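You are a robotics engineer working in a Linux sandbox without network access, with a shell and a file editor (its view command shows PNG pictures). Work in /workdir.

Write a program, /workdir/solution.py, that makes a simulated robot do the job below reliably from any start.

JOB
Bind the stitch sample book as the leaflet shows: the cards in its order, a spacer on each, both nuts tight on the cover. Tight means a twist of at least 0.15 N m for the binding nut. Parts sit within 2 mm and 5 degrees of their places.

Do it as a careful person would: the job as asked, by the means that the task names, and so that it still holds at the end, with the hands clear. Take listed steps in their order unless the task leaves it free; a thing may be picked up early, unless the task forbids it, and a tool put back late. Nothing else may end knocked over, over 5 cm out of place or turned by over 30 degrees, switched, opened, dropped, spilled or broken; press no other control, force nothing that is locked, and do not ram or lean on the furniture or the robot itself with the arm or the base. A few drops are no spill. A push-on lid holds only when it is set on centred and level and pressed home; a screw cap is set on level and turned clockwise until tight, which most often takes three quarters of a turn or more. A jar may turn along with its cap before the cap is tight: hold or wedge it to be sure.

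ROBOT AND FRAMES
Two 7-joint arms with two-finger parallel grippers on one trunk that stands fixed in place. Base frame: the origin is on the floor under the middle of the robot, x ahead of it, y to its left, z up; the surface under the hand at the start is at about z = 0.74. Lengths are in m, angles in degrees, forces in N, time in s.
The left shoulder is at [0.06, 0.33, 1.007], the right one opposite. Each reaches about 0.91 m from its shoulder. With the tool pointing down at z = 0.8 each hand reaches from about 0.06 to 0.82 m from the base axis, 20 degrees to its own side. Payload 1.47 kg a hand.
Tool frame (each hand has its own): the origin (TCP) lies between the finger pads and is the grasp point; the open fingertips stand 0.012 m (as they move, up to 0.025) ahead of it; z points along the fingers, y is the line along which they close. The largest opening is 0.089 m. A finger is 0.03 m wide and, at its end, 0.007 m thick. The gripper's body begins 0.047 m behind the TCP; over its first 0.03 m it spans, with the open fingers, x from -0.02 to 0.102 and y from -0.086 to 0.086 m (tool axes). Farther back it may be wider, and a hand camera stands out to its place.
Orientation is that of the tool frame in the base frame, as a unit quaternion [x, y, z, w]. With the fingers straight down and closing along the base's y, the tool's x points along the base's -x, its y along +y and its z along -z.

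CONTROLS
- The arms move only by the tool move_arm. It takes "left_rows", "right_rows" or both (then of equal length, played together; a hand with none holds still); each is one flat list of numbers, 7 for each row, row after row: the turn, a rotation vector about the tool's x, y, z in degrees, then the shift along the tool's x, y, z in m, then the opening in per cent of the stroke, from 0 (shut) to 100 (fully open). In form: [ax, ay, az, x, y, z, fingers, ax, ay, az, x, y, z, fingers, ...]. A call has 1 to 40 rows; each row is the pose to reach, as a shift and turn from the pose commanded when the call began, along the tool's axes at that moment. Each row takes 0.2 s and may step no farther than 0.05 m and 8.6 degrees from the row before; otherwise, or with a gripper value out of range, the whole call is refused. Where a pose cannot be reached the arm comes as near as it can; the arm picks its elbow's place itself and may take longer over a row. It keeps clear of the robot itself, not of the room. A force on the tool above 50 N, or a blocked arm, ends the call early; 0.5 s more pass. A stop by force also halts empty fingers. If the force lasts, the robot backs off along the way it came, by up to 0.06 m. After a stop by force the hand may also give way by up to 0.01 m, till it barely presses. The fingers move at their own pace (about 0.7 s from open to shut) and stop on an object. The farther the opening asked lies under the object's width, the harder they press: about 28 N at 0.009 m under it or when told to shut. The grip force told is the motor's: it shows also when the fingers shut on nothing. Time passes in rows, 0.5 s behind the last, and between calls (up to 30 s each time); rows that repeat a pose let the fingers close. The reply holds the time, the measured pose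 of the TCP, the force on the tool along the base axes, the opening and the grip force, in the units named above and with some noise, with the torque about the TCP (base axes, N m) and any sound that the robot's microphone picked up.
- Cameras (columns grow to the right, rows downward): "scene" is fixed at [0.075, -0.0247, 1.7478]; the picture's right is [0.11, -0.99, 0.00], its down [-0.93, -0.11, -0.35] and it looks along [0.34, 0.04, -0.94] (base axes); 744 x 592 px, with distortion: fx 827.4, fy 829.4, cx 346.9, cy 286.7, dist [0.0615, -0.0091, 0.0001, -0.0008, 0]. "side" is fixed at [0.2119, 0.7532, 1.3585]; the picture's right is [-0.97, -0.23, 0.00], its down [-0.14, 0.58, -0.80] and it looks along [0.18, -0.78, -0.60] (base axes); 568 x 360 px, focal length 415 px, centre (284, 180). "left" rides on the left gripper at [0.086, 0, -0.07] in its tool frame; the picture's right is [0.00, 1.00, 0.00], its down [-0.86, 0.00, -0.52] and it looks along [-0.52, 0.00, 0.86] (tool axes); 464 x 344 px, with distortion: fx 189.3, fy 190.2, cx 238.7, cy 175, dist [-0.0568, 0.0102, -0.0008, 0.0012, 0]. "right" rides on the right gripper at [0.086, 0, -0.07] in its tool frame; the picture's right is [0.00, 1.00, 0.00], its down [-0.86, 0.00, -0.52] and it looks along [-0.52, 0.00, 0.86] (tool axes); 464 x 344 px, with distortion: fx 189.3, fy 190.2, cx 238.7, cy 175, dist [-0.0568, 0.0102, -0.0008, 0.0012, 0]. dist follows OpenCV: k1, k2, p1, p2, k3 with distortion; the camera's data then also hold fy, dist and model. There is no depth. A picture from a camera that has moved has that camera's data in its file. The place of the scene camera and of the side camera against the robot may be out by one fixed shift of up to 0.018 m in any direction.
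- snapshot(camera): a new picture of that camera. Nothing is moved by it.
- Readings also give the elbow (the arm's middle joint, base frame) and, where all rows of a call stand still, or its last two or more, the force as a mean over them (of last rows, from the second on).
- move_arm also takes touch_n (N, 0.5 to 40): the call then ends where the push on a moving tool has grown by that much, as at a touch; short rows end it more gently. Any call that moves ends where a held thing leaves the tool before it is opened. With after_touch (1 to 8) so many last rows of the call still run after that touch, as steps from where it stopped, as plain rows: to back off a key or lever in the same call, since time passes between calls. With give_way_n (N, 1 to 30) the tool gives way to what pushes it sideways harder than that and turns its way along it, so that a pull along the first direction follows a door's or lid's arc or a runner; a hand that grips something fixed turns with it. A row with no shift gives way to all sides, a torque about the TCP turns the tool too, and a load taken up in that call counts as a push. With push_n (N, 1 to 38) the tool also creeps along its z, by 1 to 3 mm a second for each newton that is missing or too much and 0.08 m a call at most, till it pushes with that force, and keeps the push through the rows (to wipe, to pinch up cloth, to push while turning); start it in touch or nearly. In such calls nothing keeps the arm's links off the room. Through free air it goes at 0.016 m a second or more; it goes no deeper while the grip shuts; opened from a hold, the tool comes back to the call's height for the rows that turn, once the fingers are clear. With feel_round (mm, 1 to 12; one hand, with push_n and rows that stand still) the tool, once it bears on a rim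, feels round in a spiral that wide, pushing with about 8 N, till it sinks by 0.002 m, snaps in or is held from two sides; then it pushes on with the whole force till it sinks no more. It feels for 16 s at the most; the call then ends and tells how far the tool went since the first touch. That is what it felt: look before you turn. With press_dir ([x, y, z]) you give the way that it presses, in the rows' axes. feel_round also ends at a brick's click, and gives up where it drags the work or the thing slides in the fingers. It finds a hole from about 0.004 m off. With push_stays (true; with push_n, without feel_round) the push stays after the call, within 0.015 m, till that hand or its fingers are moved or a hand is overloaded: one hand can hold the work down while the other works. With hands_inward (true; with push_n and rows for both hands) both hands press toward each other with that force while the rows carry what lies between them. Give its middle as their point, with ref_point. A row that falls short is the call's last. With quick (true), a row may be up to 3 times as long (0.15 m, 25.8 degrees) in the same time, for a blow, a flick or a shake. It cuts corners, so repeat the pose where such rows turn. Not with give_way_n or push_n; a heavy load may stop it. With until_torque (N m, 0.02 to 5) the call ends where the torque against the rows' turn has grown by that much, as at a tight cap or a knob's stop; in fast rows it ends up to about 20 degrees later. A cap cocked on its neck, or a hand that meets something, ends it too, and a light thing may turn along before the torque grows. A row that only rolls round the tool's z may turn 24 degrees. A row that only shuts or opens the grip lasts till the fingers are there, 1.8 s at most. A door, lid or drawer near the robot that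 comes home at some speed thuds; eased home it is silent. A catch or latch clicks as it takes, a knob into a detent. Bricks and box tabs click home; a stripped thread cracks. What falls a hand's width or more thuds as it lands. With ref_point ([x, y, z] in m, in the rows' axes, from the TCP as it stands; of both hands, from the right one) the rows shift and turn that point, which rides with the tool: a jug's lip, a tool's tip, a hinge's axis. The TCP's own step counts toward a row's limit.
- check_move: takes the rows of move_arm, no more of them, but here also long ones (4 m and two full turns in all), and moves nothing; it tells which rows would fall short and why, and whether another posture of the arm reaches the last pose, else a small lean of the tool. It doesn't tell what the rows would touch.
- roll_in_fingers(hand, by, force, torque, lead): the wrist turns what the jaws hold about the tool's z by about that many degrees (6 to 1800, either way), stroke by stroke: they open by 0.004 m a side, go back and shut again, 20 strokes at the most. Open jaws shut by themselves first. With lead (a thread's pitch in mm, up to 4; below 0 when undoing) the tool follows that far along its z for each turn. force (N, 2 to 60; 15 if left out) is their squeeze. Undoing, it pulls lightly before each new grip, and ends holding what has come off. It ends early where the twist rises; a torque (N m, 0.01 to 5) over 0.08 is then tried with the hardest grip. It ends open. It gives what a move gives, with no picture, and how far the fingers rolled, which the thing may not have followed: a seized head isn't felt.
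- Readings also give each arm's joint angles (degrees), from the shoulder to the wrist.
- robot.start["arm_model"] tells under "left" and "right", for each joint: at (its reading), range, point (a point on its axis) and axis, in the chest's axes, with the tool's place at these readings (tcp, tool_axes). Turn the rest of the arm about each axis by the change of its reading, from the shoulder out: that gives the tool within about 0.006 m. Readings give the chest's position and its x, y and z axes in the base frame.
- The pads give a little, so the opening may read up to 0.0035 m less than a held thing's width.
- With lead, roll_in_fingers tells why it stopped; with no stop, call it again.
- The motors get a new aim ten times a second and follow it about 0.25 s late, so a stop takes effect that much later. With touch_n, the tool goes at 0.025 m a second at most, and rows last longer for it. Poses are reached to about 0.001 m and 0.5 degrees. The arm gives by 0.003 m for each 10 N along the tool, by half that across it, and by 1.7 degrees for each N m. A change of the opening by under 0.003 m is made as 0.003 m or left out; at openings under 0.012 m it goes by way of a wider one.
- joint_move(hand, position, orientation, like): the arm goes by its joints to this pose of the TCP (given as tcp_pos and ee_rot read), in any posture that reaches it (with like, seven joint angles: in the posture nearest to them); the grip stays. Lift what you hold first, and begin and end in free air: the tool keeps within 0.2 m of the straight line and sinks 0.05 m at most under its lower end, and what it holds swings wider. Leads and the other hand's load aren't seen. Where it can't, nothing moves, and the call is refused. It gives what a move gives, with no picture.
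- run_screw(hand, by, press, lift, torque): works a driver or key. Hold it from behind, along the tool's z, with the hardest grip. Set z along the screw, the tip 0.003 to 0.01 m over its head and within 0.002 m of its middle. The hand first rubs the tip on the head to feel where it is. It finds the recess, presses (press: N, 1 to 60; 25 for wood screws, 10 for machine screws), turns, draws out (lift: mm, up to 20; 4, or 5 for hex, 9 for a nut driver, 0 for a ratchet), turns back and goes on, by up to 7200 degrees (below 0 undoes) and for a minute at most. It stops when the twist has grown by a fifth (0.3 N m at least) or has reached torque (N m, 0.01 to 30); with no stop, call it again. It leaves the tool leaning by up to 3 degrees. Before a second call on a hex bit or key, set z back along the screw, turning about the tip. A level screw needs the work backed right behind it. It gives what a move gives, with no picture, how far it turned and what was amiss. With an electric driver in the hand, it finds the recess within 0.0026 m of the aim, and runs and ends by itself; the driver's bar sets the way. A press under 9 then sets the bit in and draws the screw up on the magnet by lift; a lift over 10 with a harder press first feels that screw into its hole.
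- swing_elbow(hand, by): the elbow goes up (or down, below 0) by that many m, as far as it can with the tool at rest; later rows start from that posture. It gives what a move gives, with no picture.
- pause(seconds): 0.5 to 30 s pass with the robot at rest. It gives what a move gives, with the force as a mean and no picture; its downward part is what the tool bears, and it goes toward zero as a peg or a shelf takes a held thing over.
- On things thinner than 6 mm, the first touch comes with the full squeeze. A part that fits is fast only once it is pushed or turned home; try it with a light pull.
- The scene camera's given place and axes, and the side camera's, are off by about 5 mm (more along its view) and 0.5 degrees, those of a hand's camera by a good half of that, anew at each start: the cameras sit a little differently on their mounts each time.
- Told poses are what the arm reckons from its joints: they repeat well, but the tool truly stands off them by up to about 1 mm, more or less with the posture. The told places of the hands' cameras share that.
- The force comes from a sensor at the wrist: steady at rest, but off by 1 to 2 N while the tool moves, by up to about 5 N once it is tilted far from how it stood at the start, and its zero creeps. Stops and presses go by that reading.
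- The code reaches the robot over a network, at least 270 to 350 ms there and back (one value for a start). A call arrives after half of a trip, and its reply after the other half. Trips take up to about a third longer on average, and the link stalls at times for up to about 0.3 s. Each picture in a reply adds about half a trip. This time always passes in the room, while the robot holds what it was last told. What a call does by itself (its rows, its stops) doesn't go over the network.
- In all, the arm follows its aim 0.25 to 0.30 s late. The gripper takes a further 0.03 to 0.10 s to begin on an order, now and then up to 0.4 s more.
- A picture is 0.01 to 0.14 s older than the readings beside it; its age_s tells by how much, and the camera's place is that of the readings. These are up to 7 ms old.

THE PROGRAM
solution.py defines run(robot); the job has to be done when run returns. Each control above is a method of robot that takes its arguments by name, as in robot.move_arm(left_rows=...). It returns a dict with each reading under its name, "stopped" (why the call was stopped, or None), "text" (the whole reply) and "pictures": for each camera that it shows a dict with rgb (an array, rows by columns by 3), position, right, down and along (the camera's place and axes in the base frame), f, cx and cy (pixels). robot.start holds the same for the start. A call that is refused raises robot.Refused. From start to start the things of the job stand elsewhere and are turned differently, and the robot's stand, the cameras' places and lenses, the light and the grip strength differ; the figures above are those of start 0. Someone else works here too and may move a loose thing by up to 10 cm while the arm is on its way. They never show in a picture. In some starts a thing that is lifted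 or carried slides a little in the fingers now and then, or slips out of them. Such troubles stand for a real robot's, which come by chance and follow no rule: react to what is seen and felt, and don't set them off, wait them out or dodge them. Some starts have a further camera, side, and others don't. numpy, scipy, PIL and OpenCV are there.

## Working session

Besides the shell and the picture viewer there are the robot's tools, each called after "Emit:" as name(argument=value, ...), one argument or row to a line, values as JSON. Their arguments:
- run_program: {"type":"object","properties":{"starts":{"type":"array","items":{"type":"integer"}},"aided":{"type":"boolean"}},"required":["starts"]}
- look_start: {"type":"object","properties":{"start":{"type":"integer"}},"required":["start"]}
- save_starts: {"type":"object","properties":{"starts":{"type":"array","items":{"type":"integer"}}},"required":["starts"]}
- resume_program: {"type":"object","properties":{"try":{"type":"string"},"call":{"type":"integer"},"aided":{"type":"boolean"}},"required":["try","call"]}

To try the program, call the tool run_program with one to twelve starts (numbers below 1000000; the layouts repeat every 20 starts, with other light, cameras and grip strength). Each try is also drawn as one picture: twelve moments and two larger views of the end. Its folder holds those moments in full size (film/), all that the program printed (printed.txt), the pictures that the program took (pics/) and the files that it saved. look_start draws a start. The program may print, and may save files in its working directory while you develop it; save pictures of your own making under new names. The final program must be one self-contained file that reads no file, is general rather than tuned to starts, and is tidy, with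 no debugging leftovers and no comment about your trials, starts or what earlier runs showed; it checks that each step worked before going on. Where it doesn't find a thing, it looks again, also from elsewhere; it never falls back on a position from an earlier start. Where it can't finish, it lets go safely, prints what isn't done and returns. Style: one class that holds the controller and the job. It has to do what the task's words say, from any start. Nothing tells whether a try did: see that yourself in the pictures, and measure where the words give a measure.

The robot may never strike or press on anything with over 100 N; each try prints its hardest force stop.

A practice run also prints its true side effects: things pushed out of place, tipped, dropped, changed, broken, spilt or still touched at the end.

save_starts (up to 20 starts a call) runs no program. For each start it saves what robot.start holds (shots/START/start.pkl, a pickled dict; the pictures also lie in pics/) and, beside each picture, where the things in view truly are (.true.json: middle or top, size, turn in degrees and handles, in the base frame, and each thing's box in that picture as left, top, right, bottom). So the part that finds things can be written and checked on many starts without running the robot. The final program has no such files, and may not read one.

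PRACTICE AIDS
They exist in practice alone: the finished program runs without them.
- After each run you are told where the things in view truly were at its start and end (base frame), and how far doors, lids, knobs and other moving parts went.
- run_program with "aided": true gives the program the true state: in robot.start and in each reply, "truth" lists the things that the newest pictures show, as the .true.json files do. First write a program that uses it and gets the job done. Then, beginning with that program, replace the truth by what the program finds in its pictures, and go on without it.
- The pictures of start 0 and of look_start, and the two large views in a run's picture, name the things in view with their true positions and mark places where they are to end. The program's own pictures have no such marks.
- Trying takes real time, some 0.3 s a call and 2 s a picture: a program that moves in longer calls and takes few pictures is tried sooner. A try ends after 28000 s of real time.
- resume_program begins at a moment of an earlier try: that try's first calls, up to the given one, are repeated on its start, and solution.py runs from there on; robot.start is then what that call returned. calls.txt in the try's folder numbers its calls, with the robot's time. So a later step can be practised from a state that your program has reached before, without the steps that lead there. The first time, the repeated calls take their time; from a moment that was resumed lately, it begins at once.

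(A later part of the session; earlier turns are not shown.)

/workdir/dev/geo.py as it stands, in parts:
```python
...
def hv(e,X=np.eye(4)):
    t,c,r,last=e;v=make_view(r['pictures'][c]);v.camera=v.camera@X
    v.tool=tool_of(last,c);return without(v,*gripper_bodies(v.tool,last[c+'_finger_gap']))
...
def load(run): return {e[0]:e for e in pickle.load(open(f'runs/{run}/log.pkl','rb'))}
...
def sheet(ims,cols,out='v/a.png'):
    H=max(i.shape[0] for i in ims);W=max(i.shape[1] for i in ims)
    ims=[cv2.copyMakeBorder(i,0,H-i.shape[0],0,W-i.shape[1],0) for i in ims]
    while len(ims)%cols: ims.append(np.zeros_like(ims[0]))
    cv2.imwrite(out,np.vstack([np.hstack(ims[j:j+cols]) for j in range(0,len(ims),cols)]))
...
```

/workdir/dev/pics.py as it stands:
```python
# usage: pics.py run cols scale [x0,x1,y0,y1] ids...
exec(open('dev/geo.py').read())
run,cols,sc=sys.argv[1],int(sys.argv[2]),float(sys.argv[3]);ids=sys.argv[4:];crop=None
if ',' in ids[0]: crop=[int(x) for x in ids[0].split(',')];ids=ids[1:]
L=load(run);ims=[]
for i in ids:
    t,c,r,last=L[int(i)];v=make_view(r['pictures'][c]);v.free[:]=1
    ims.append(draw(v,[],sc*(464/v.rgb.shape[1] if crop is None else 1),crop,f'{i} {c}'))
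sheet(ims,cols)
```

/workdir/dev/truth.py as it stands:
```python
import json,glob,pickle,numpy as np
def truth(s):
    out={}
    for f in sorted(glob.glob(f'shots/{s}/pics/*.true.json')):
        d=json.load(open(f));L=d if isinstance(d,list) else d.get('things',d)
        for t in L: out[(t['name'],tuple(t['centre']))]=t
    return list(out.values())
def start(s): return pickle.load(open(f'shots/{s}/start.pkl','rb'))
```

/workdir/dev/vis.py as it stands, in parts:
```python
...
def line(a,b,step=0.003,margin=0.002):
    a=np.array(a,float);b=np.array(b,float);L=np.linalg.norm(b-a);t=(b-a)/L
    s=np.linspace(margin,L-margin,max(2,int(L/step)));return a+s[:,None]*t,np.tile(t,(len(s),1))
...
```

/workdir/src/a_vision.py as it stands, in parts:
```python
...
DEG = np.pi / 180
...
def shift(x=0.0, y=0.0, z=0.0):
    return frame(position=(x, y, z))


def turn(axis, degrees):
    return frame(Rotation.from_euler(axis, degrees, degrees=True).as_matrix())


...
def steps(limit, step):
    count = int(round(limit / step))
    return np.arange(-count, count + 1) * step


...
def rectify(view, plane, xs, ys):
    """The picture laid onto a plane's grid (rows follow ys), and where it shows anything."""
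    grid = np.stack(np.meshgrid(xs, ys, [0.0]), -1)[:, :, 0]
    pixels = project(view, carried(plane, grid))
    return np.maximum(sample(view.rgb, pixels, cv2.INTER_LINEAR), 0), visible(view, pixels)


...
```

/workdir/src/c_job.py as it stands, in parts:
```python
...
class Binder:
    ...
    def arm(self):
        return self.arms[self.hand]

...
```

```bash
cd /workdir; cat > dev/c5.py <<'E'
exec(open('dev/geo.py').read())
ims=[]
for run in ('009_start0','009_start8','009_start3'):
  L=load(run);st=pickle.load(open(f'runs/{run}/state_ready.pkl','rb'))
  n=max(i for i in L if L[i][3]['clock']<st['readings']['clock'])
  for i in (n-5,n-2):
    c=L[i][1];arm=st['arms'][c];v=hv(L[i],arm.mount)
    for x in (.05,-.05):
        foot=arm.book@shift(x,.02); d=v.camera[:3,3]-foot[:3,3]
        pl=shift(*foot[:3,3])@turn('z',np.arctan2(d[1],d[0])/DEG+90)@turn('x',90)
        rgb,_=rectify(v,pl,steps(.007,.0001),np.arange(.047,-.004,-.0001))
        im=np.ascontiguousarray(np.clip(255*(rgb/rgb.max())**.7,0,255).astype(np.uint8)[...,::-1])
        for z in (33,38,41): cv2.line(im,(0,470-z*10),(25,470-z*10),(0,0,255),1)
        for u in (45,95): cv2.line(im,(u,0),(u,20),(0,0,255),1)
        ims.append(im)
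sheet(ims,12)
E
python3 dev/c5.py
```

```text
(no output)
```

View /workdir/v/a.png

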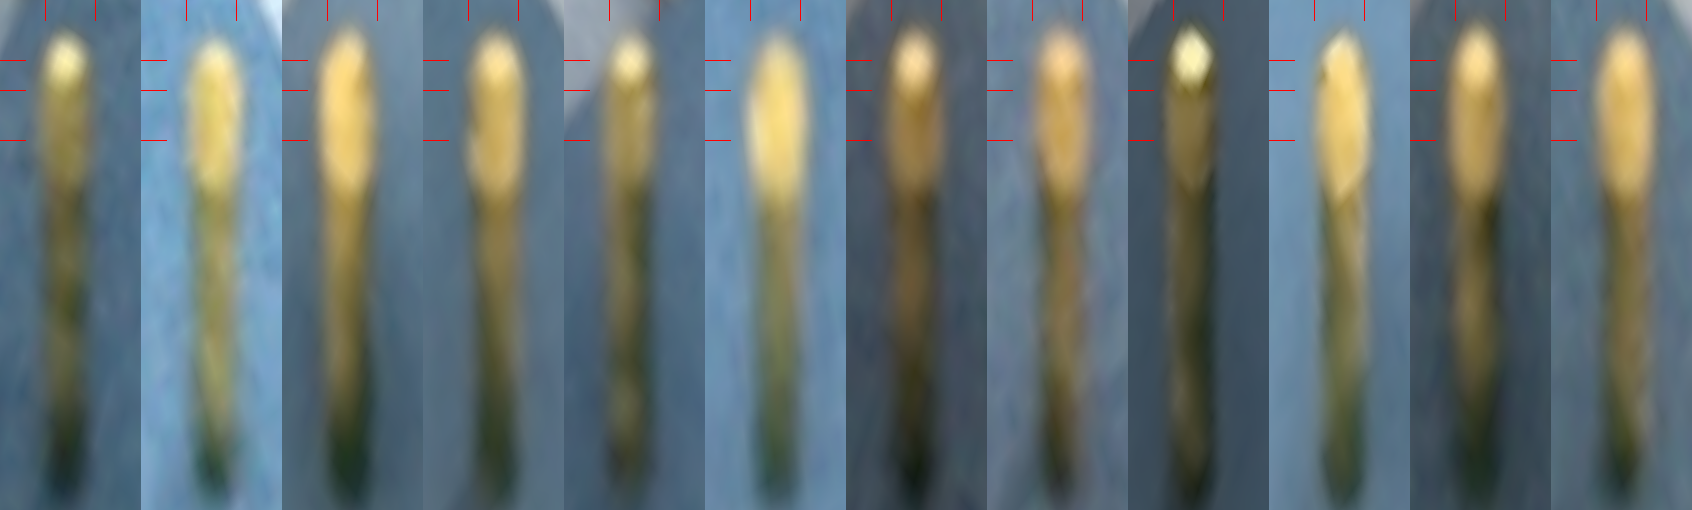

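```bash
cd /workdir; for s in 0 2 8; do sed -n '/STAGE stacked/,$p' runs/009_start$s/trace.txt | grep -B1 -E '^held nut|^inspect nut|^nut' | grep -v '^--' | awk '/PIC/{p=$3" "$4} !/PIC/{printf "%s:%s ", p, $1} END {print ""}'; done; python3 dev/pics.py 009_start2 6 3.2 190,290,150,250 $(sed -n '/STAGE stacked/,$p' runs/009_start2/trace.txt | grep -B1 -E '^held nut' | grep PIC | awk '{print $3}' | head -6); cp v/a.png v/b.png;  python3 dev/pics.py 009_start8 6 3.2 190,290,150,250 $(sed -n '/STAGE stacked/,$p' runs/009_start8/trace.txt | grep -B1 -E '^held nut' | grep PIC | awk '{print $3}' | head -6); python3 -c "
import cv2,numpy as np
cv2.imwrite('v/a.png',np.vstack([cv2.imread('v/b.png'),cv2.imread('v/a.png')]))"
```

```text
53 right:inspect 55 right:inspect 56 right:held 57 right:held 59 right:nut 61 left:inspect 62 left:held 63 left:held 65 left:nut 67 right:nut 
64 right:inspect 66 right:inspect 68 right:inspect 70 right:inspect 71 right:held 73 right:inspect 74 right:held 75 right:held 77 right:nut 79 left:inspect 82 left:inspect 84 left:inspect 85 left:held 87 left:inspect 88 left:held 90 left:inspect 92 left:inspect 93 left:held 95 left:inspect 96 left:held 
55 left:inspect 56 left:held 57 left:held 59 left:nut 61 left:inspect 63 left:inspect 64 left:held 65 left:held 67 left:nut 69 left:nut 
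```

View /workdir/v/a.png

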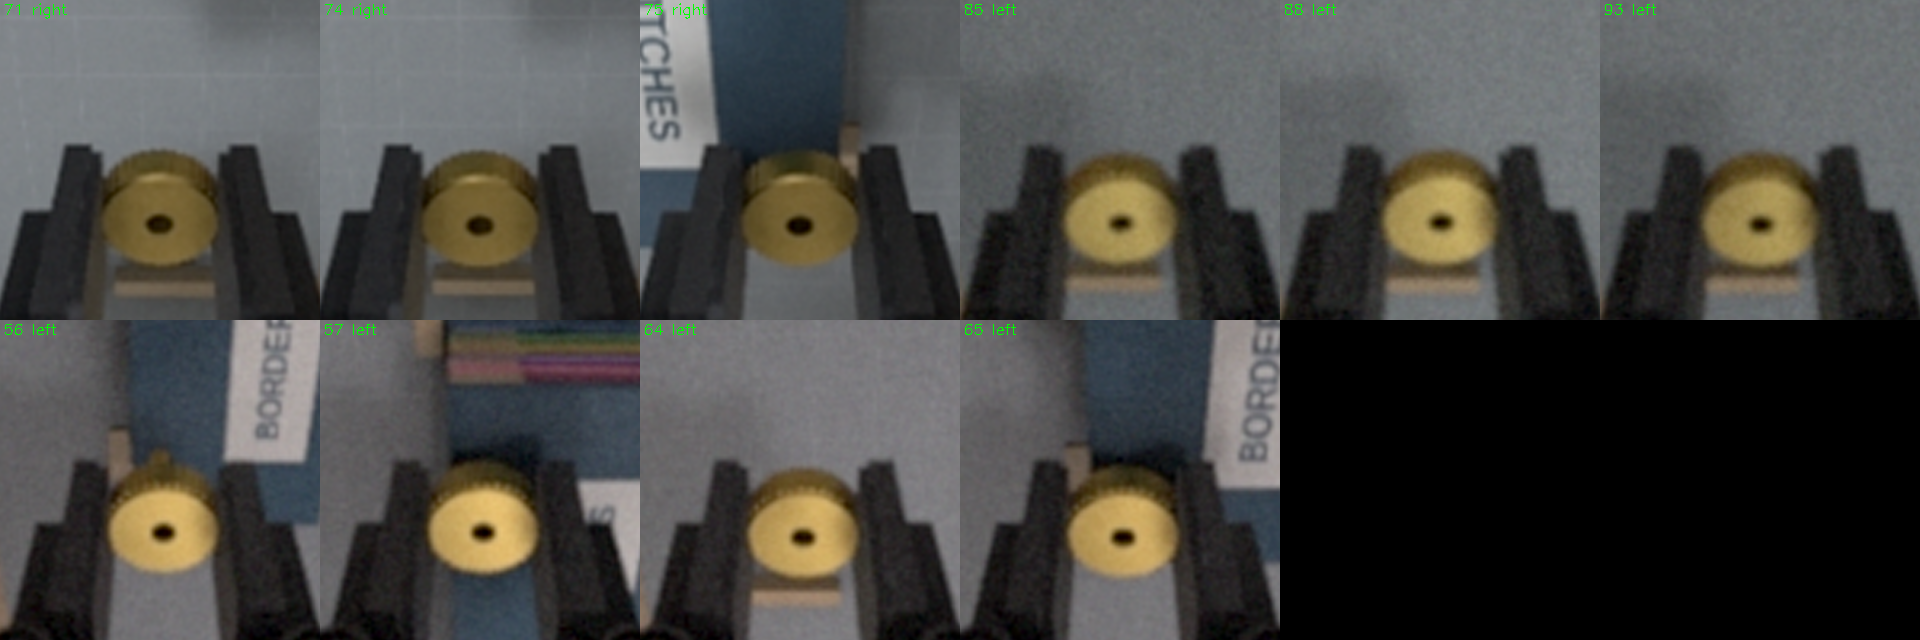

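```bash
cd /workdir && ls && wc -l src/*.py && cat build.sh && cat src/a_vision.py
```

```text
__pycache__
build.sh
dev
exp
pics
runs
shots
solution.py
src
start0
v
  393 src/a_vision.py
  179 src/b_find.py
  751 src/c_job.py
   77 src/z_dev.py
 1400 total
#!/bin/bash
# usage: build.sh clean | build.sh dev [stop stage]
cd /workdir
if [ "$1" = clean ]; then cat src/a_vision.py src/b_find.py src/c_job.py | grep -v '# DEV$' > solution.py
else cat src/a_vision.py src/b_find.py src/c_job.py src/z_dev.py > solution.py; echo "STOP_AT = '$2'" >> solution.py; fi
python3 -m py_compile solution.py && wc -l solution.py
"""Binds the stitch sample book: cards and spacers onto the posts, then the cover and two nuts.

Poses are 4x4 matrices. A part's frame lies in the middle of its top face, with x along its
length and y toward its holes. The book's frame is that of the back cover.
"""
import itertools
from types import SimpleNamespace

import cv2
import numpy as np
from scipy.optimize import linear_sum_assignment
from scipy.spatial.transform import Rotation

MM = 0.001
DEG = np.pi / 180

TABLE_GUESS = 0.74          # the table's height, until a finger has felt the back cover
BOARD_DEPTH = 0.003         # the board's top lies this far under the back cover's top
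TABLE_DEPTH = 0.009         # and the table this far
POST_HEIGHT = 0.041         # the posts' tips stand this far over it
PILOT = 0.003               # the unthreaded length at a post's tip
PITCH = 0.0008
SAMPLES = 5
TIGHT = 0.26                # N m; the job asks for 0.15 at least
STROKE = 0.0888             # the fingers' full opening


# ---------------------------------------------------------------- poses

def frame(rotation=np.eye(3), position=(0, 0, 0)):
    pose = np.eye(4)
    pose[:3, :3], pose[:3, 3] = rotation, position
    return pose


def shift(x=0.0, y=0.0, z=0.0):
    return frame(position=(x, y, z))


def turn(axis, degrees):
    return frame(Rotation.from_euler(axis, degrees, degrees=True).as_matrix())


def twist(vector):
    """The pose of a shift (m) and a rotation vector (rad)."""
    return frame(Rotation.from_rotvec(vector[3:6]).as_matrix(), vector[:3])


def untwist(pose):
    return np.concatenate([pose[:3, 3], Rotation.from_matrix(pose[:3, :3]).as_rotvec()])


def inverse(pose):
    return np.linalg.inv(pose)


def carried(pose, points):
    return np.asarray(points) @ pose[:3, :3].T + pose[:3, 3]


def yaw_of(pose):
    return np.arctan2(pose[1, 0], pose[0, 0]) / DEG


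def tilt_of(pose):
    return np.arccos(min(1.0, abs(pose[2, 2]))) / DEG


def levelled(pose):
    return shift(*pose[:3, 3]) @ turn('z', yaw_of(pose))


def headed(pose, direction):
    """The pose turned about its own z until its x lies as near as it can to a direction."""
    x, y, _ = direction @ pose[:3, :3]
    return pose @ turn('z', np.arctan2(y, x) / DEG)


def at_height(pose, z):
    return shift(z=z - pose[2, 3]) @ pose


def wrapped(degrees):
    return (degrees + 180) % 360 - 180


def apart(first, second):
    """The level distance between two poses."""
    return float(np.linalg.norm(first[:2, 3] - second[:2, 3]))


def variations(pose, x=(0,), y=(0,), z=(0,), roll=(0,), pitch=(0,), yaw=(0,)):
    """The pose with every mix of these shifts (mm) and turns (degrees) along its own axes."""
    grid = np.array(list(itertools.product(x, y, z, roll, pitch, yaw)), float)
    changes = np.tile(np.eye(4), (len(grid), 1, 1))
    changes[:, :3, :3] = Rotation.from_rotvec(grid[:, 3:] * DEG).as_matrix()
    changes[:, :3, 3] = grid[:, :3] * MM
    return pose @ changes


def steps(limit, step):
    count = int(round(limit / step))
    return np.arange(-count, count + 1) * step


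def box(xs, ys, zs):
    return np.array(list(itertools.product(xs, ys, zs)), float)


# ---------------------------------------------------------------- shapes
# Measures are given in mm. An edge point is a row of six numbers: its place, and the
# direction that leads off its face.

def segment(start, end, outward, z=0.0, spacing=3.0):
    start, end = np.array(start, float), np.array(end, float)
    length = np.linalg.norm(end - start)
    along = np.linspace(2, length - 2, max(2, int(length / spacing))) / length
    return np.array([[*(start + share * (end - start)) * MM, z * MM, *outward, 0] for share in along])


def outline(x0, x1, y0, y1, z=0.0, spacing=3.0):
    return np.vstack([segment((x0, y0), (x1, y0), (0, -1), z, spacing),
                      segment((x0, y1), (x1, y1), (0, 1), z, spacing),
                      segment((x0, y0), (x0, y1), (-1, 0), z, spacing / 2),
                      segment((x1, y0), (x1, y1), (1, 0), z, spacing / 2)])


def ring(x, y, radius, count=16, hole=True):
    angles = np.arange(count) * 2 * np.pi / count
    spokes = np.column_stack([np.cos(angles), np.sin(angles), np.zeros(count)])
    return np.hstack([((x, y, 0) + radius * spokes) * MM, -spokes if hole else spokes])


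def patch(xs, ys, z=0.0):
    return box(xs, ys, [z]) * MM


def mirrored(edges):
    return np.vstack([edges * (sx, sy, 1, sx, sy, 1) for sx in (1, -1) for sy in (1, -1)])


def make_shape(name, size, edges, spine=0, wall=0, face=None, white=None):
    """spine: where along y the holes lie. wall: the height of a side that looks like the top."""
    length, width, height = np.array(size) * MM
    return SimpleNamespace(name=name, length=length, width=width, height=height, edges=np.vstack(edges),
                           spine=spine * MM, wall=wall * MM, face=face, white=white)


HOLES = [ring(-50, 20, 3), ring(50, 20, 3)]
CARD = make_shape('card', (150, 56, 3), [outline(-75, 75, -28, 28), outline(-66, 66, -23, 7, 2.8), *HOLES], 20,
                  face=patch(steps(40, 8), (15, 19, 23)), white=patch((-62, -60, 60, 62), steps(9, 3) - 8, 2.8))
COVER = make_shape('front cover', (150, 56, 3), [outline(-75, 75, -28, 28), outline(-50, 50, -20, 2, 0.2), *HOLES], 20,
                   face=patch(steps(40, 8), (10, 16, 22)), white=patch(steps(45, 9), (-17, -1)))
SPACER = make_shape('spacer', (150, 16, 3), [outline(-75, 75, -8, 8), ring(-50, 0, 3), ring(50, 0, 3)],
                    face=patch((-66, -60, -36, -24, -12, 0, 12, 24, 36, 60, 66), (-3, 0, 3)))
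NUT = make_shape('nut', (24, 24, 13), [ring(0, 0, 12, 40, hole=False), ring(0, 0, 2.5)], wall=8,
                 face=ring(0, 0, 7)[:, :3])
JIG = make_shape('jig', (170, 76, 3), [mirrored(np.vstack([
    segment((85, 17), (85, 38), (1, 0), 0, 1.5), segment((64, 38), (85, 38), (0, 1), 0, 1.5)]))])
BACK = make_shape('back cover', (154, 60, 3),
                  [segment((-62, side * 30), (62, side * 30), (0, side)) for side in (1, -1)]
                  + [segment((side * 77, -15), (side * 77, 15), (side, 0), 0, 1.5) for side in (1, -1)] + [JIG.edges], 20,
                  face=patch(steps(64, 8), (-12, -4, 4, 12)))
LEAFLET = make_shape('leaflet', (420, 306, 0), [outline(-210, 210, 0, 306, 0, 16), outline(16, 186, 12, 79, 0, 8),
                                                outline(46, 157, 23, 48, 0, 8)])
LEAFLET_SLOPE = turn('x', 60)
TAN = np.array([0.15, 0.28])    # a spacer's tint
PLATE_SKETCH = outline(-75.5, 75.5, -28.5, 28.5, 0, 8)
STRIP_SKETCH = np.vstack([outline(-75, 75, -8, 8, 0, 8), ring(-50, 0, 3, 4), ring(50, 0, 3, 4)])


def body(shape, pose, margin=0.0, depth=None):
    x, y = shape.length / 2 + margin, shape.width / 2 + margin
    return carried(pose, box((-x, x), (-y, y), (0, -(shape.height if depth is None else depth))))


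def fingertip(gap):
    """How far the fingertips stand ahead of the TCP at an opening."""
    return float(np.sqrt(0.0564 ** 2 - (gap / 2 - 0.0087) ** 2) - 0.0314)


# ---------------------------------------------------------------- pictures

def make_view(picture):
    axes = Rotation.from_matrix(np.column_stack([picture['right'], picture['down'], picture['along']]))
    rgb = np.asarray(picture['rgb'], np.float32)
    free = np.zeros(rgb.shape[:2], np.uint8)
    free[4:-4, 4:-4] = 1
    return SimpleNamespace(
        rgb=rgb, free=free, camera=frame(axes.as_matrix(), picture['position']), maps={},
        focal=np.array([picture['f'], picture.get('fy', picture['f'])]),
        centre=np.array([picture['cx'], picture['cy']]), distortion=np.array(picture.get('dist', np.zeros(5))))


def project(view, points, camera=None):
    camera = view.camera if camera is None else camera
    local = (np.asarray(points) - camera[:3, 3]) @ camera[:3, :3]
    depth = np.maximum(local[..., 2], 0.002)
    x, y = np.clip(local[..., 0] / depth, -2, 2), np.clip(local[..., 1] / depth, -2, 2)
    k1, k2, p1, p2, k3 = view.distortion
    r = x * x + y * y
    gain = 1 + r * (k1 + r * (k2 + r * k3))
    bent = [x * gain + 2 * p1 * x * y + p2 * (r + 2 * x * x), y * gain + p1 * (r + 2 * y * y) + 2 * p2 * x * y]
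    return np.stack(bent, -1) * view.focal + view.centre


def sharpness(view, pose):
    """Pixels per mm at a place."""
    return view.focal[0] * MM / np.linalg.norm(pose[:3, 3] - view.camera[:3, 3])


def slid(view, pose, z):
    """The pose moved along the line of sight to another height."""
    sight = pose[:3, 3] - view.camera[:3, 3]
    return shift(*sight * (z - pose[2, 3]) / sight[2]) @ pose


def sample(image, pixels, method=cv2.INTER_CUBIC):
    flat = pixels.reshape(len(pixels), -1, 2).astype(np.float32)
    values = cv2.remap(image, flat, None, method, borderMode=cv2.BORDER_CONSTANT)
    return values.reshape(pixels.shape[:-1] + image.shape[2:])


def visible(view, pixels):
    return sample(view.free, pixels, cv2.INTER_NEAREST) > 0


def without(view, *bodies):
    """The view with all that lies behind these convex bodies marked as not to be looked at."""
    free = view.free.copy()
    for corners in bodies:
        ahead = corners[(corners - view.camera[:3, 3]) @ view.camera[:3, 2] > 0.01]
        if len(ahead) > 2:
            hull = cv2.convexHull(np.round(project(view, ahead)).astype(np.int32))
            cv2.fillConvexPoly(free, hull, 0)
            cv2.polylines(free, [hull], True, 0, 3)
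    return SimpleNamespace(**{**vars(view), 'free': free, 'maps': {}})


def gripper_bodies(tool, gap):
    inner, tip, wide = gap / 2, fingertip(gap), (-0.016, 0.016)
    finger = [box(wide, (inner, inner + 0.007), (tip - 0.06, tip)),
              box(wide, (inner, inner + 0.014), (tip - 0.06, tip - 0.018)),
              np.vstack([box(wide, (inner + 0.002, inner + 0.028), (tip - 0.06, tip - 0.04)),
                         box(wide, (0.008, 0.075), (-0.07,))])]
    palm = box((-0.03, 0.03), (-0.05, 0.05), (-0.08, -0.059))
    return [carried(tool, corners) for corners in [palm, *finger, *(part * (1, -1, 1) for part in finger)]]


def colour_at(view, points):
    """The median log colour at these points, or None where too few of them show."""
    pixels = project(view, points)
    pixels = pixels[visible(view, pixels)]
    if len(pixels) < 4:
        return None
    return np.log(np.maximum(np.median(sample(view.rgb, pixels), 0), 0) + 4)


def tint(log_colour):
    """Red against green and yellow against blue, whatever the brightness."""
    red, green, blue = np.moveaxis(log_colour, -1, 0)
    return np.stack([(red - green) / 2 ** 0.5, (red + green - 2 * blue) / 6 ** 0.5], -1)


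def rectify(view, plane, xs, ys):
    """The picture laid onto a plane's grid (rows follow ys), and where it shows anything."""
    grid = np.stack(np.meshgrid(xs, ys, [0.0]), -1)[:, :, 0]
    pixels = project(view, carried(plane, grid))
    return np.maximum(sample(view.rgb, pixels, cv2.INTER_LINEAR), 0), visible(view, pixels)


# ---------------------------------------------------------------- fitting shapes to edges

def edge_maps(rgb, free, spread):
    """For each of eight directions, how clearly (0 to 1) the colour changes across it nearby."""
    smooth = cv2.GaussianBlur(np.log(rgb + 25), (0, 0), 0.9)
    gx, gy = (cv2.Sobel(smooth, cv2.CV_32F, *order, scale=0.125) for order in ((1, 0), (0, 1)))
    xx, xy, yy = (gx * gx).sum(2), (gx * gy).sum(2), (gy * gy).sum(2)
    angles = np.arange(8) * np.pi / 8
    across = [np.sqrt(np.maximum(xx * c * c + 2 * xy * c * s + yy * s * s, 0))
              for c, s in zip(np.cos(angles), np.sin(angles))]
    free = cv2.erode(free.astype(np.uint8), np.ones((5, 5), np.uint8))
    maps = []
    for k in range(8):
        clear = np.maximum(across[k] - 1.5 * across[(k + 4) % 8] - 0.008, 0) * free
        clear = cv2.dilate((clear / (clear + 0.025)).astype(np.float32), np.ones((spread, spread), np.uint8))
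        maps.append(cv2.GaussianBlur(clear, (0, 0), spread / 4))
    return np.array(maps)


def direction_bin(directions):
    return np.round(np.arctan2(directions[..., 1], directions[..., 0]) / (np.pi / 8)).astype(int) % 8


def seen_edges(view, edges, wall, poses, camera):
    """Edge points for one pose or a stack of them: in the part's frame, as pixels, and the
    unit direction in the picture that leads off the face."""
    axes = np.swapaxes(poses[..., :3, :3], -1, -2)
    points, normals = edges[:, :3], edges[:, 3:]
    if wall:
        eye = axes @ (camera[:3, 3] - poses[..., :3, 3])[..., None]
        facing = ((np.swapaxes(eye, -1, -2) - points) * normals).sum(-1) > 0
        points = points - (facing & ((points * normals).sum(1) > 0))[..., None] * np.array([0, 0, wall])
    places = points @ axes + poses[..., None, :3, 3]
    pixels = project(view, places, camera)
    along = project(view, places + 1e-4 * np.cross((0, 0, 1), normals) @ axes, camera) - pixels
    across = along[..., ::-1] * (-1, 1) / (np.linalg.norm(along, axis=-1, keepdims=True) + 1e-12)
    side = ((project(view, places + 1e-4 * normals @ axes, camera) - pixels) * across).sum(-1, keepdims=True)
    return points, pixels, np.where(side < 0, -across, across)


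def likeliest(views, shape, poses, count=3, spread=3):
    """Those of many poses at which the shape's edges agree best with the pictures."""
    edges = shape.edges[::max(1, len(shape.edges) // 60)]
    scores = np.zeros(len(poses))
    for view in views:
        if spread not in view.maps:
            view.maps[spread] = edge_maps(view.rgb, view.free, spread)
        for first in range(0, len(poses), 2000):
            _, pixels, across = seen_edges(view, edges, shape.wall, poses[first:first + 2000], view.camera)
            column, row = np.moveaxis(np.clip(np.round(pixels), 0, np.array(view.free.shape[::-1]) - 1).astype(int), -1, 0)
            hits = view.maps[spread][direction_bin(across), row, column].sum(1)
            scores[first:first + 2000] += hits / np.maximum(view.free[row, column].sum(1), 0.6 * len(edges))
    return poses[np.argsort(-scores)[:count]]


def trace(view, shape, pose, reach, camera):
    """Finds, within reach (pixels) of each visible edge point, the first clear change of colour."""
    points, pixels, across = seen_edges(view, shape.edges, shape.wall, pose, camera)
    shown = visible(view, pixels - 2 * across) & visible(view, pixels + 2 * across)
    points, pixels, across = points[shown], pixels[shown], across[shown]
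    endwise = np.abs(shape.edges[shown, 3]) > 0.7
    if not shown.any():
        return SimpleNamespace(points=points, pixels=pixels, across=across, endwise=endwise, shown=endwise)
    offsets = steps(reach + 1, 0.25)
    along = across[:, ::-1] * (-1, 1)
    comb = offsets[:, None, None] * across[:, None, None] + steps(0.8, 0.8)[:, None] * along[:, None, None]
    profile = np.maximum(sample(view.rgb, pixels[:, None, None] + comb).mean(2), 0)
    slope = np.linalg.norm(profile[:, 4:] - profile[:, :-4], axis=2)
    before, middle, after = slope[:, :-2], slope[:, 1:-1], slope[:, 2:]
    peaks = middle * (middle > before) * (middle >= after)
    clear = peaks > np.maximum(0.45 * peaks.max(1), 0.045 * profile.mean((1, 2)))[:, None]
    pick = np.arange(len(points)), clear.argmax(1)
    bend = np.minimum(before[pick] - 2 * middle[pick] + after[pick], -1e-9)
    found = offsets[3:-3][pick[1]] + 0.25 * np.clip(0.5 * (before[pick] - after[pick]) / bend, -1, 1)
    keep = clear.any(1)
    return SimpleNamespace(points=points[keep], pixels=(pixels + found[:, None] * across)[keep],
                           across=across[keep], endwise=endwise[keep], shown=endwise)


def fit(views, shape, pose, slack, mount_slack=(0, 0), reaches=(3, 2, 1.2, 0.8), seeds=None):
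    """Fits a shape's pose to its edges in one or more views, and with it a camera's mount if asked.

    slack is how far the pose may be off: x, y, z in mm and roll, pitch, yaw in degrees. Edges are
    sought within each of the reaches (mm) in turn, at first round the seeds, if each view has its
    own idea of the pose. The result's support is the share of the visible edges that lie where
    the pose puts them, with those along the shape and across it counted alike.
    """
    scale = np.repeat([MM, DEG, MM, DEG], 3) * np.concatenate([slack, np.repeat(mount_slack, 3)])
    loose = np.flatnonzero(scale)

    def poses(values):
        change = np.zeros(12)
        change[loose] = values * scale[loose]
        return pose @ twist(change[:6]), twist(change[6:])

    def misses(values):
        part, mount = poses(values)
        return np.concatenate([((project(view, carried(part, seen.points), view.camera @ mount) - seen.pixels)
                                * seen.across).sum(1) for view, seen in zip(views, traces)])

    values = np.zeros(len(loose))
    for reach in np.maximum(np.array(reaches) * max(sharpness(view, pose) for view in views), 1.5):
        part, mount = poses(values)
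        traces = [trace(view, shape, seed, reach, view.camera @ mount)
                  for view, seed in zip(views, seeds or [part] * len(views))]
        errors, seeds = misses(values), None
        slopes = np.column_stack([(misses(values + 1e-3 * unit) - errors) / 1e-3 for unit in np.eye(len(loose))])
        change = np.zeros(len(loose))
        for width in reach * np.array([1, 0.5, 0.3, 0.2, 0.2, 0.2]):
            weighted = slopes.T / (1 + ((errors + slopes @ change) / width) ** 2)
            change = -np.linalg.solve(weighted @ slopes + np.eye(len(loose)), weighted @ errors + values)
        values = values + change
    part, mount = poses(values)
    agree = np.concatenate([seen.endwise for seen in traces])[np.abs(misses(values)) < 0.6]
    shown, whole = np.concatenate([seen.shown for seen in traces]), np.abs(shape.edges[:, 3]) > 0.7
    shares = [(agree == kind).sum() / max((shown == kind).sum(), 0.45 * (whole == kind).sum() * len(views))
              for kind in (True, False)]
    return SimpleNamespace(shape=shape, pose=part, mount=mount, support=float(np.sqrt(np.prod(shares))))


def best(fits):
    return max(fits, key=lambda found: found.support, default=None)
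```

```bash
cd /workdir && cat src/b_find.py
```

```text
# ---------------------------------------------------------------- finding things

def peaks(score, floor, radius, count):
    """The rows and columns of the highest peaks that stand this many cells apart."""
    highest = cv2.dilate(score, np.ones((2 * radius + 1,) * 2, np.uint8))
    rows, columns = np.nonzero((score >= highest) & (score > floor))
    order = np.argsort(-score[rows, columns])[:count]
    return zip(rows[order], columns[order])


def distinct(fits, distance):
    kept = []
    for found in sorted(fits, key=lambda found: -found.support):
        if all(apart(found.pose, other.pose) > distance for other in kept):
            kept.append(found)
    return kept


def sweep(view, sketch, centre, radius, count):
    """Level poses round a place, best first, at which the picture shows edges like the sketch's."""
    cell, border = 0.002, 45
    offsets = steps(radius, cell)
    rgb, free = rectify(view, shift(*centre), offsets, offsets)
    maps = np.pad(edge_maps(rgb, free, 3), ((0, 0), (border, border), (border, border)))
    score, yaws = np.zeros(free.shape, np.float32), np.zeros(free.shape)
    for yaw in range(0, 180, 3):
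        corners = np.round(carried(turn('z', yaw), sketch[:, :3])[:, :2] / cell).astype(int) + border
        total = np.zeros_like(score)
        for direction, (column, row) in zip(direction_bin(carried(turn('z', yaw), sketch[:, 3:])), corners):
            total += maps[direction, row:row + len(offsets), column:column + len(offsets)]
        yaws[total > score] = yaw
        score = np.maximum(score, total)
    return [shift(*centre) @ shift(offsets[column], offsets[row]) @ turn('z', yaws[row, column])
            for row, column in peaks(score / len(sketch), 0.2, 3, count)]


def shade(view, found):
    """The log colour of a card's or cover's face against its own white, or None."""
    face, white = (colour_at(view, carried(found.pose, points)) for points in (found.shape.face, found.shape.white))
    return None if face is None or white is None else face - white


def looks_right(view, found):
    """Whether the colours at a flat part's fitted pose suit its shape."""
    face = colour_at(view, carried(found.pose, found.shape.face))
    if face is None:
        return False
    if found.shape is SPACER:
        return np.linalg.norm(tint(face) - TAN) < 0.3
    if found.shape is BACK:
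        around = colour_at(view, carried(found.pose, patch(steps(48, 8), (-38, 38))))
        pixels = project(view, carried(found.pose, BACK.face))
        plain = np.log(np.maximum(sample(view.rgb, pixels[visible(view, pixels)]).mean(1), 1)).std() < 0.25
        return around is not None and plain and face[0] < around[0] - 0.25
    against = shade(view, found)
    if against is None:
        return False
    if found.shape is COVER:
        return against.mean() < -0.6 and tint(against).max() < 0
    return against.max() < 0.25 and np.linalg.norm(tint(against)) > 0.2


def loose_fit(view, shape, pose):
    """Fits a flat part that may lie at another height or tilted."""
    rolls = (0,) if shape is SPACER else steps(12, 6)
    guesses = np.concatenate([variations(slid(view, pose, pose[2, 3] + rise * MM), steps(3, 3), steps(3, 3),
                                         roll=rolls, pitch=steps(8, 4), yaw=steps(2, 2))
                              for rise in (-14, -9, -4, 0, 5, 12)])
    return best(fit([view], shape, guess, (3, 3, 3, 1 if shape is SPACER else 4, 3, 2))
                for guess in likeliest([view], shape, guesses))


def find_flat(view, shapes, centre, radius, count):
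    """The flat parts of these shapes that lie within a radius of a place, best first."""
    fits = []
    for pose in sweep(view, STRIP_SKETCH if SPACER in shapes else PLATE_SKETCH, centre, radius + 0.08, count):
        options = [fit([view], shape, pose @ turn('z', half), (3, 3, 4, 0.5, 0.5, 2))
                   for shape in shapes for half in ((0,) if shape.white is None else (0, 180))]
        found = best(option for option in options if looks_right(view, option))
        if found and 0.2 < found.support < 0.85 and sharpness(view, pose) > 0.8:
            found = best([found, loose_fit(view, found.shape, found.pose)])
        if found and found.support > (0.65 if found.shape is BACK else 0.74) and looks_right(view, found):
            found.tint = tint(shade(view, found)) if found.shape is CARD else None
            fits.append(found)
    return distinct(fits, 0.012)


def yellowness(rgb):
    return tint(np.log(rgb + 8))[..., 1].astype(np.float32)


def brass_spots(view, centre, radius, count):
    """Places, best first, where a round spot of a nut's size is yellower than all round it."""
    cell = 0.0015
    offsets = steps(radius, cell)
    rgb, free = rectify(view, shift(*centre), offsets, offsets)
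    yellow, free = yellowness(cv2.GaussianBlur(rgb, (0, 0), 1)), free.astype(np.float32)
    x, y = np.meshgrid(steps(0.024, cell), steps(0.024, cell))
    distance, sector = np.hypot(x, y), np.floor(np.arctan2(y, x) / (np.pi / 4)) % 8

    def mean(mask):
        kernel = mask.astype(np.float32)
        return cv2.filter2D(yellow * free, -1, kernel) / np.maximum(cv2.filter2D(free, -1, kernel), 0.6 * mask.sum())

    around = np.sort([mean((distance > 0.018) & (distance < 0.024) & (sector == k)) for k in range(8)], 0)[-2]
    score = (mean(distance < 0.01) - around).astype(np.float32)
    return [shift(*centre) @ shift(offsets[column], offsets[row]) for row, column in peaks(score, 0.1, 8, count)]


def find_nuts(views, centre, radius, count, rises=(-6, -3, 0, 3)):
    """The nuts within a radius of a place, best first; rises (mm) are heights to try against the place's."""
    tilts = [np.eye(4)] + [turn('z', way) @ turn('x', tilt) for tilt in (10, 22, 34, 45) for way in range(0, 360, 30)]
    fits = []
    for spot in brass_spots(views[0], centre, radius, count):
        middles = np.concatenate([variations(slid(views[0], spot, centre[2] + rise * MM), steps(4, 2), steps(4, 2))
                                  for rise in rises])
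        guesses = np.concatenate([middles @ tilt @ shift(z=NUT.wall / 2) for tilt in tilts])
        found = best(fit(views, NUT, guess, (2, 2, 2, 10, 10, 0), reaches=(2, 1.5, 1, 0.8))
                     for guess in likeliest(views, NUT, guesses, 4, 1))
        face = colour_at(views[0], carried(found.pose, NUT.face))
        if found.support > 0.5 and face is not None and tint(face)[1] > 0.35:
            found.tint = None
            fits.append(found)
    return distinct(fits, 0.015)


def posts_side(views, poses):
    """Above zero where the posts stand on the +y side of the back cover's pose in each view, else below."""
    evidence = 0.0
    for (view, book), side, x in itertools.product(zip(views, poses), (1, -1), (50, -50)):
        post, left, right = (colour_at(view, carried(book, box((x + dx,), (side * 20 + dy,), np.arange(24, 40, 2)) * MM))
                             for dx, dy in ((0, 0), (6, 6), (-6, -6)))
        if post is not None and left is not None and right is not None:
            evidence += side * max(0.0, tint(post)[1] - max(tint(left)[1], tint(right)[1]))
    return evidence


def find_post(view, guess):
    """The pose of a post's tip, seen from straight above against the dark cover, or None."""
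    offsets = steps(0.006, 0.00025)
    rgb, free = rectify(view, guess @ shift(z=-PILOT), offsets, offsets)
    brass = rgb[..., 0] - rgb[..., 2]
    low, high = np.percentile(brass, (30, 97))
    weight = np.clip((brass - low) / (high - low + 1e-6) * 2.5 - 0.5, 0, 1)
    if not free.all() or high - low < 15 or not 8 < weight.sum() * 0.25 ** 2 < 45:
        return None
    return guess @ shift(weight.sum(0) @ offsets / weight.sum(), weight.sum(1) @ offsets / weight.sum())


def find_leaflet(view, foot):
    """Fits the leaflet, which stands on the table somewhere near a pose for the middle of its foot."""
    guesses = variations(foot, steps(240, 8), steps(96, 6), yaw=steps(24, 2)) @ LEAFLET_SLOPE
    fits = []
    for rough in likeliest([view], LEAFLET, guesses, 6, 7):
        near = variations(rough @ inverse(LEAFLET_SLOPE), steps(9, 3), steps(9, 3), steps(6, 3), yaw=steps(2, 1))
        fits.append(fit([view], LEAFLET, likeliest([view], LEAFLET, near @ LEAFLET_SLOPE, 1)[0], (4, 4, 4, 1, 1, 1)))
    return best(fits)


def read_order(view, leaflet, tints):
    """The cards' tints in the order of the leaflet's steps 2 to 6, or None where that isn't plain."""
    strength, counts = np.linalg.norm(tints, axis=1), []
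    for step in range(1, SAMPLES + 1):
        left, bottom = -201 + 100.5 * (step % 4), 186 - 89 * (step // 4)
        rgb, free = rectify(view, leaflet, (left + np.arange(4, 97, 0.7)) * MM, (bottom + np.arange(22, 68, 0.7)) * MM)
        if free.mean() < 0.9:
            return None
        colours = np.log(rgb[free] + 4)
        paper = np.median(colours[colours.sum(1) >= np.percentile(colours.sum(1), 80)], 0)
        seen = tint(colours - paper)
        along = seen @ tints.T / strength
        off_hue = np.arccos(np.clip(along / (np.linalg.norm(seen, axis=1, keepdims=True) + 1e-9), -1, 1)) / DEG
        counts.append((np.clip(along / strength - 0.3, 0, 0.7) ** 2 * np.exp(-(off_hue / 16) ** 2)).sum(0))
    shares = np.array(counts) / (np.sum(counts, 0) + 1e-9)
    panels, cards = linear_sum_assignment(-np.log(shares + 1e-3))
    note('shares', np.round(shares[:, cards], 2).tolist())  # DEV
    return tints[cards] if (shares.argmax(0)[cards] == panels).all() else None
```

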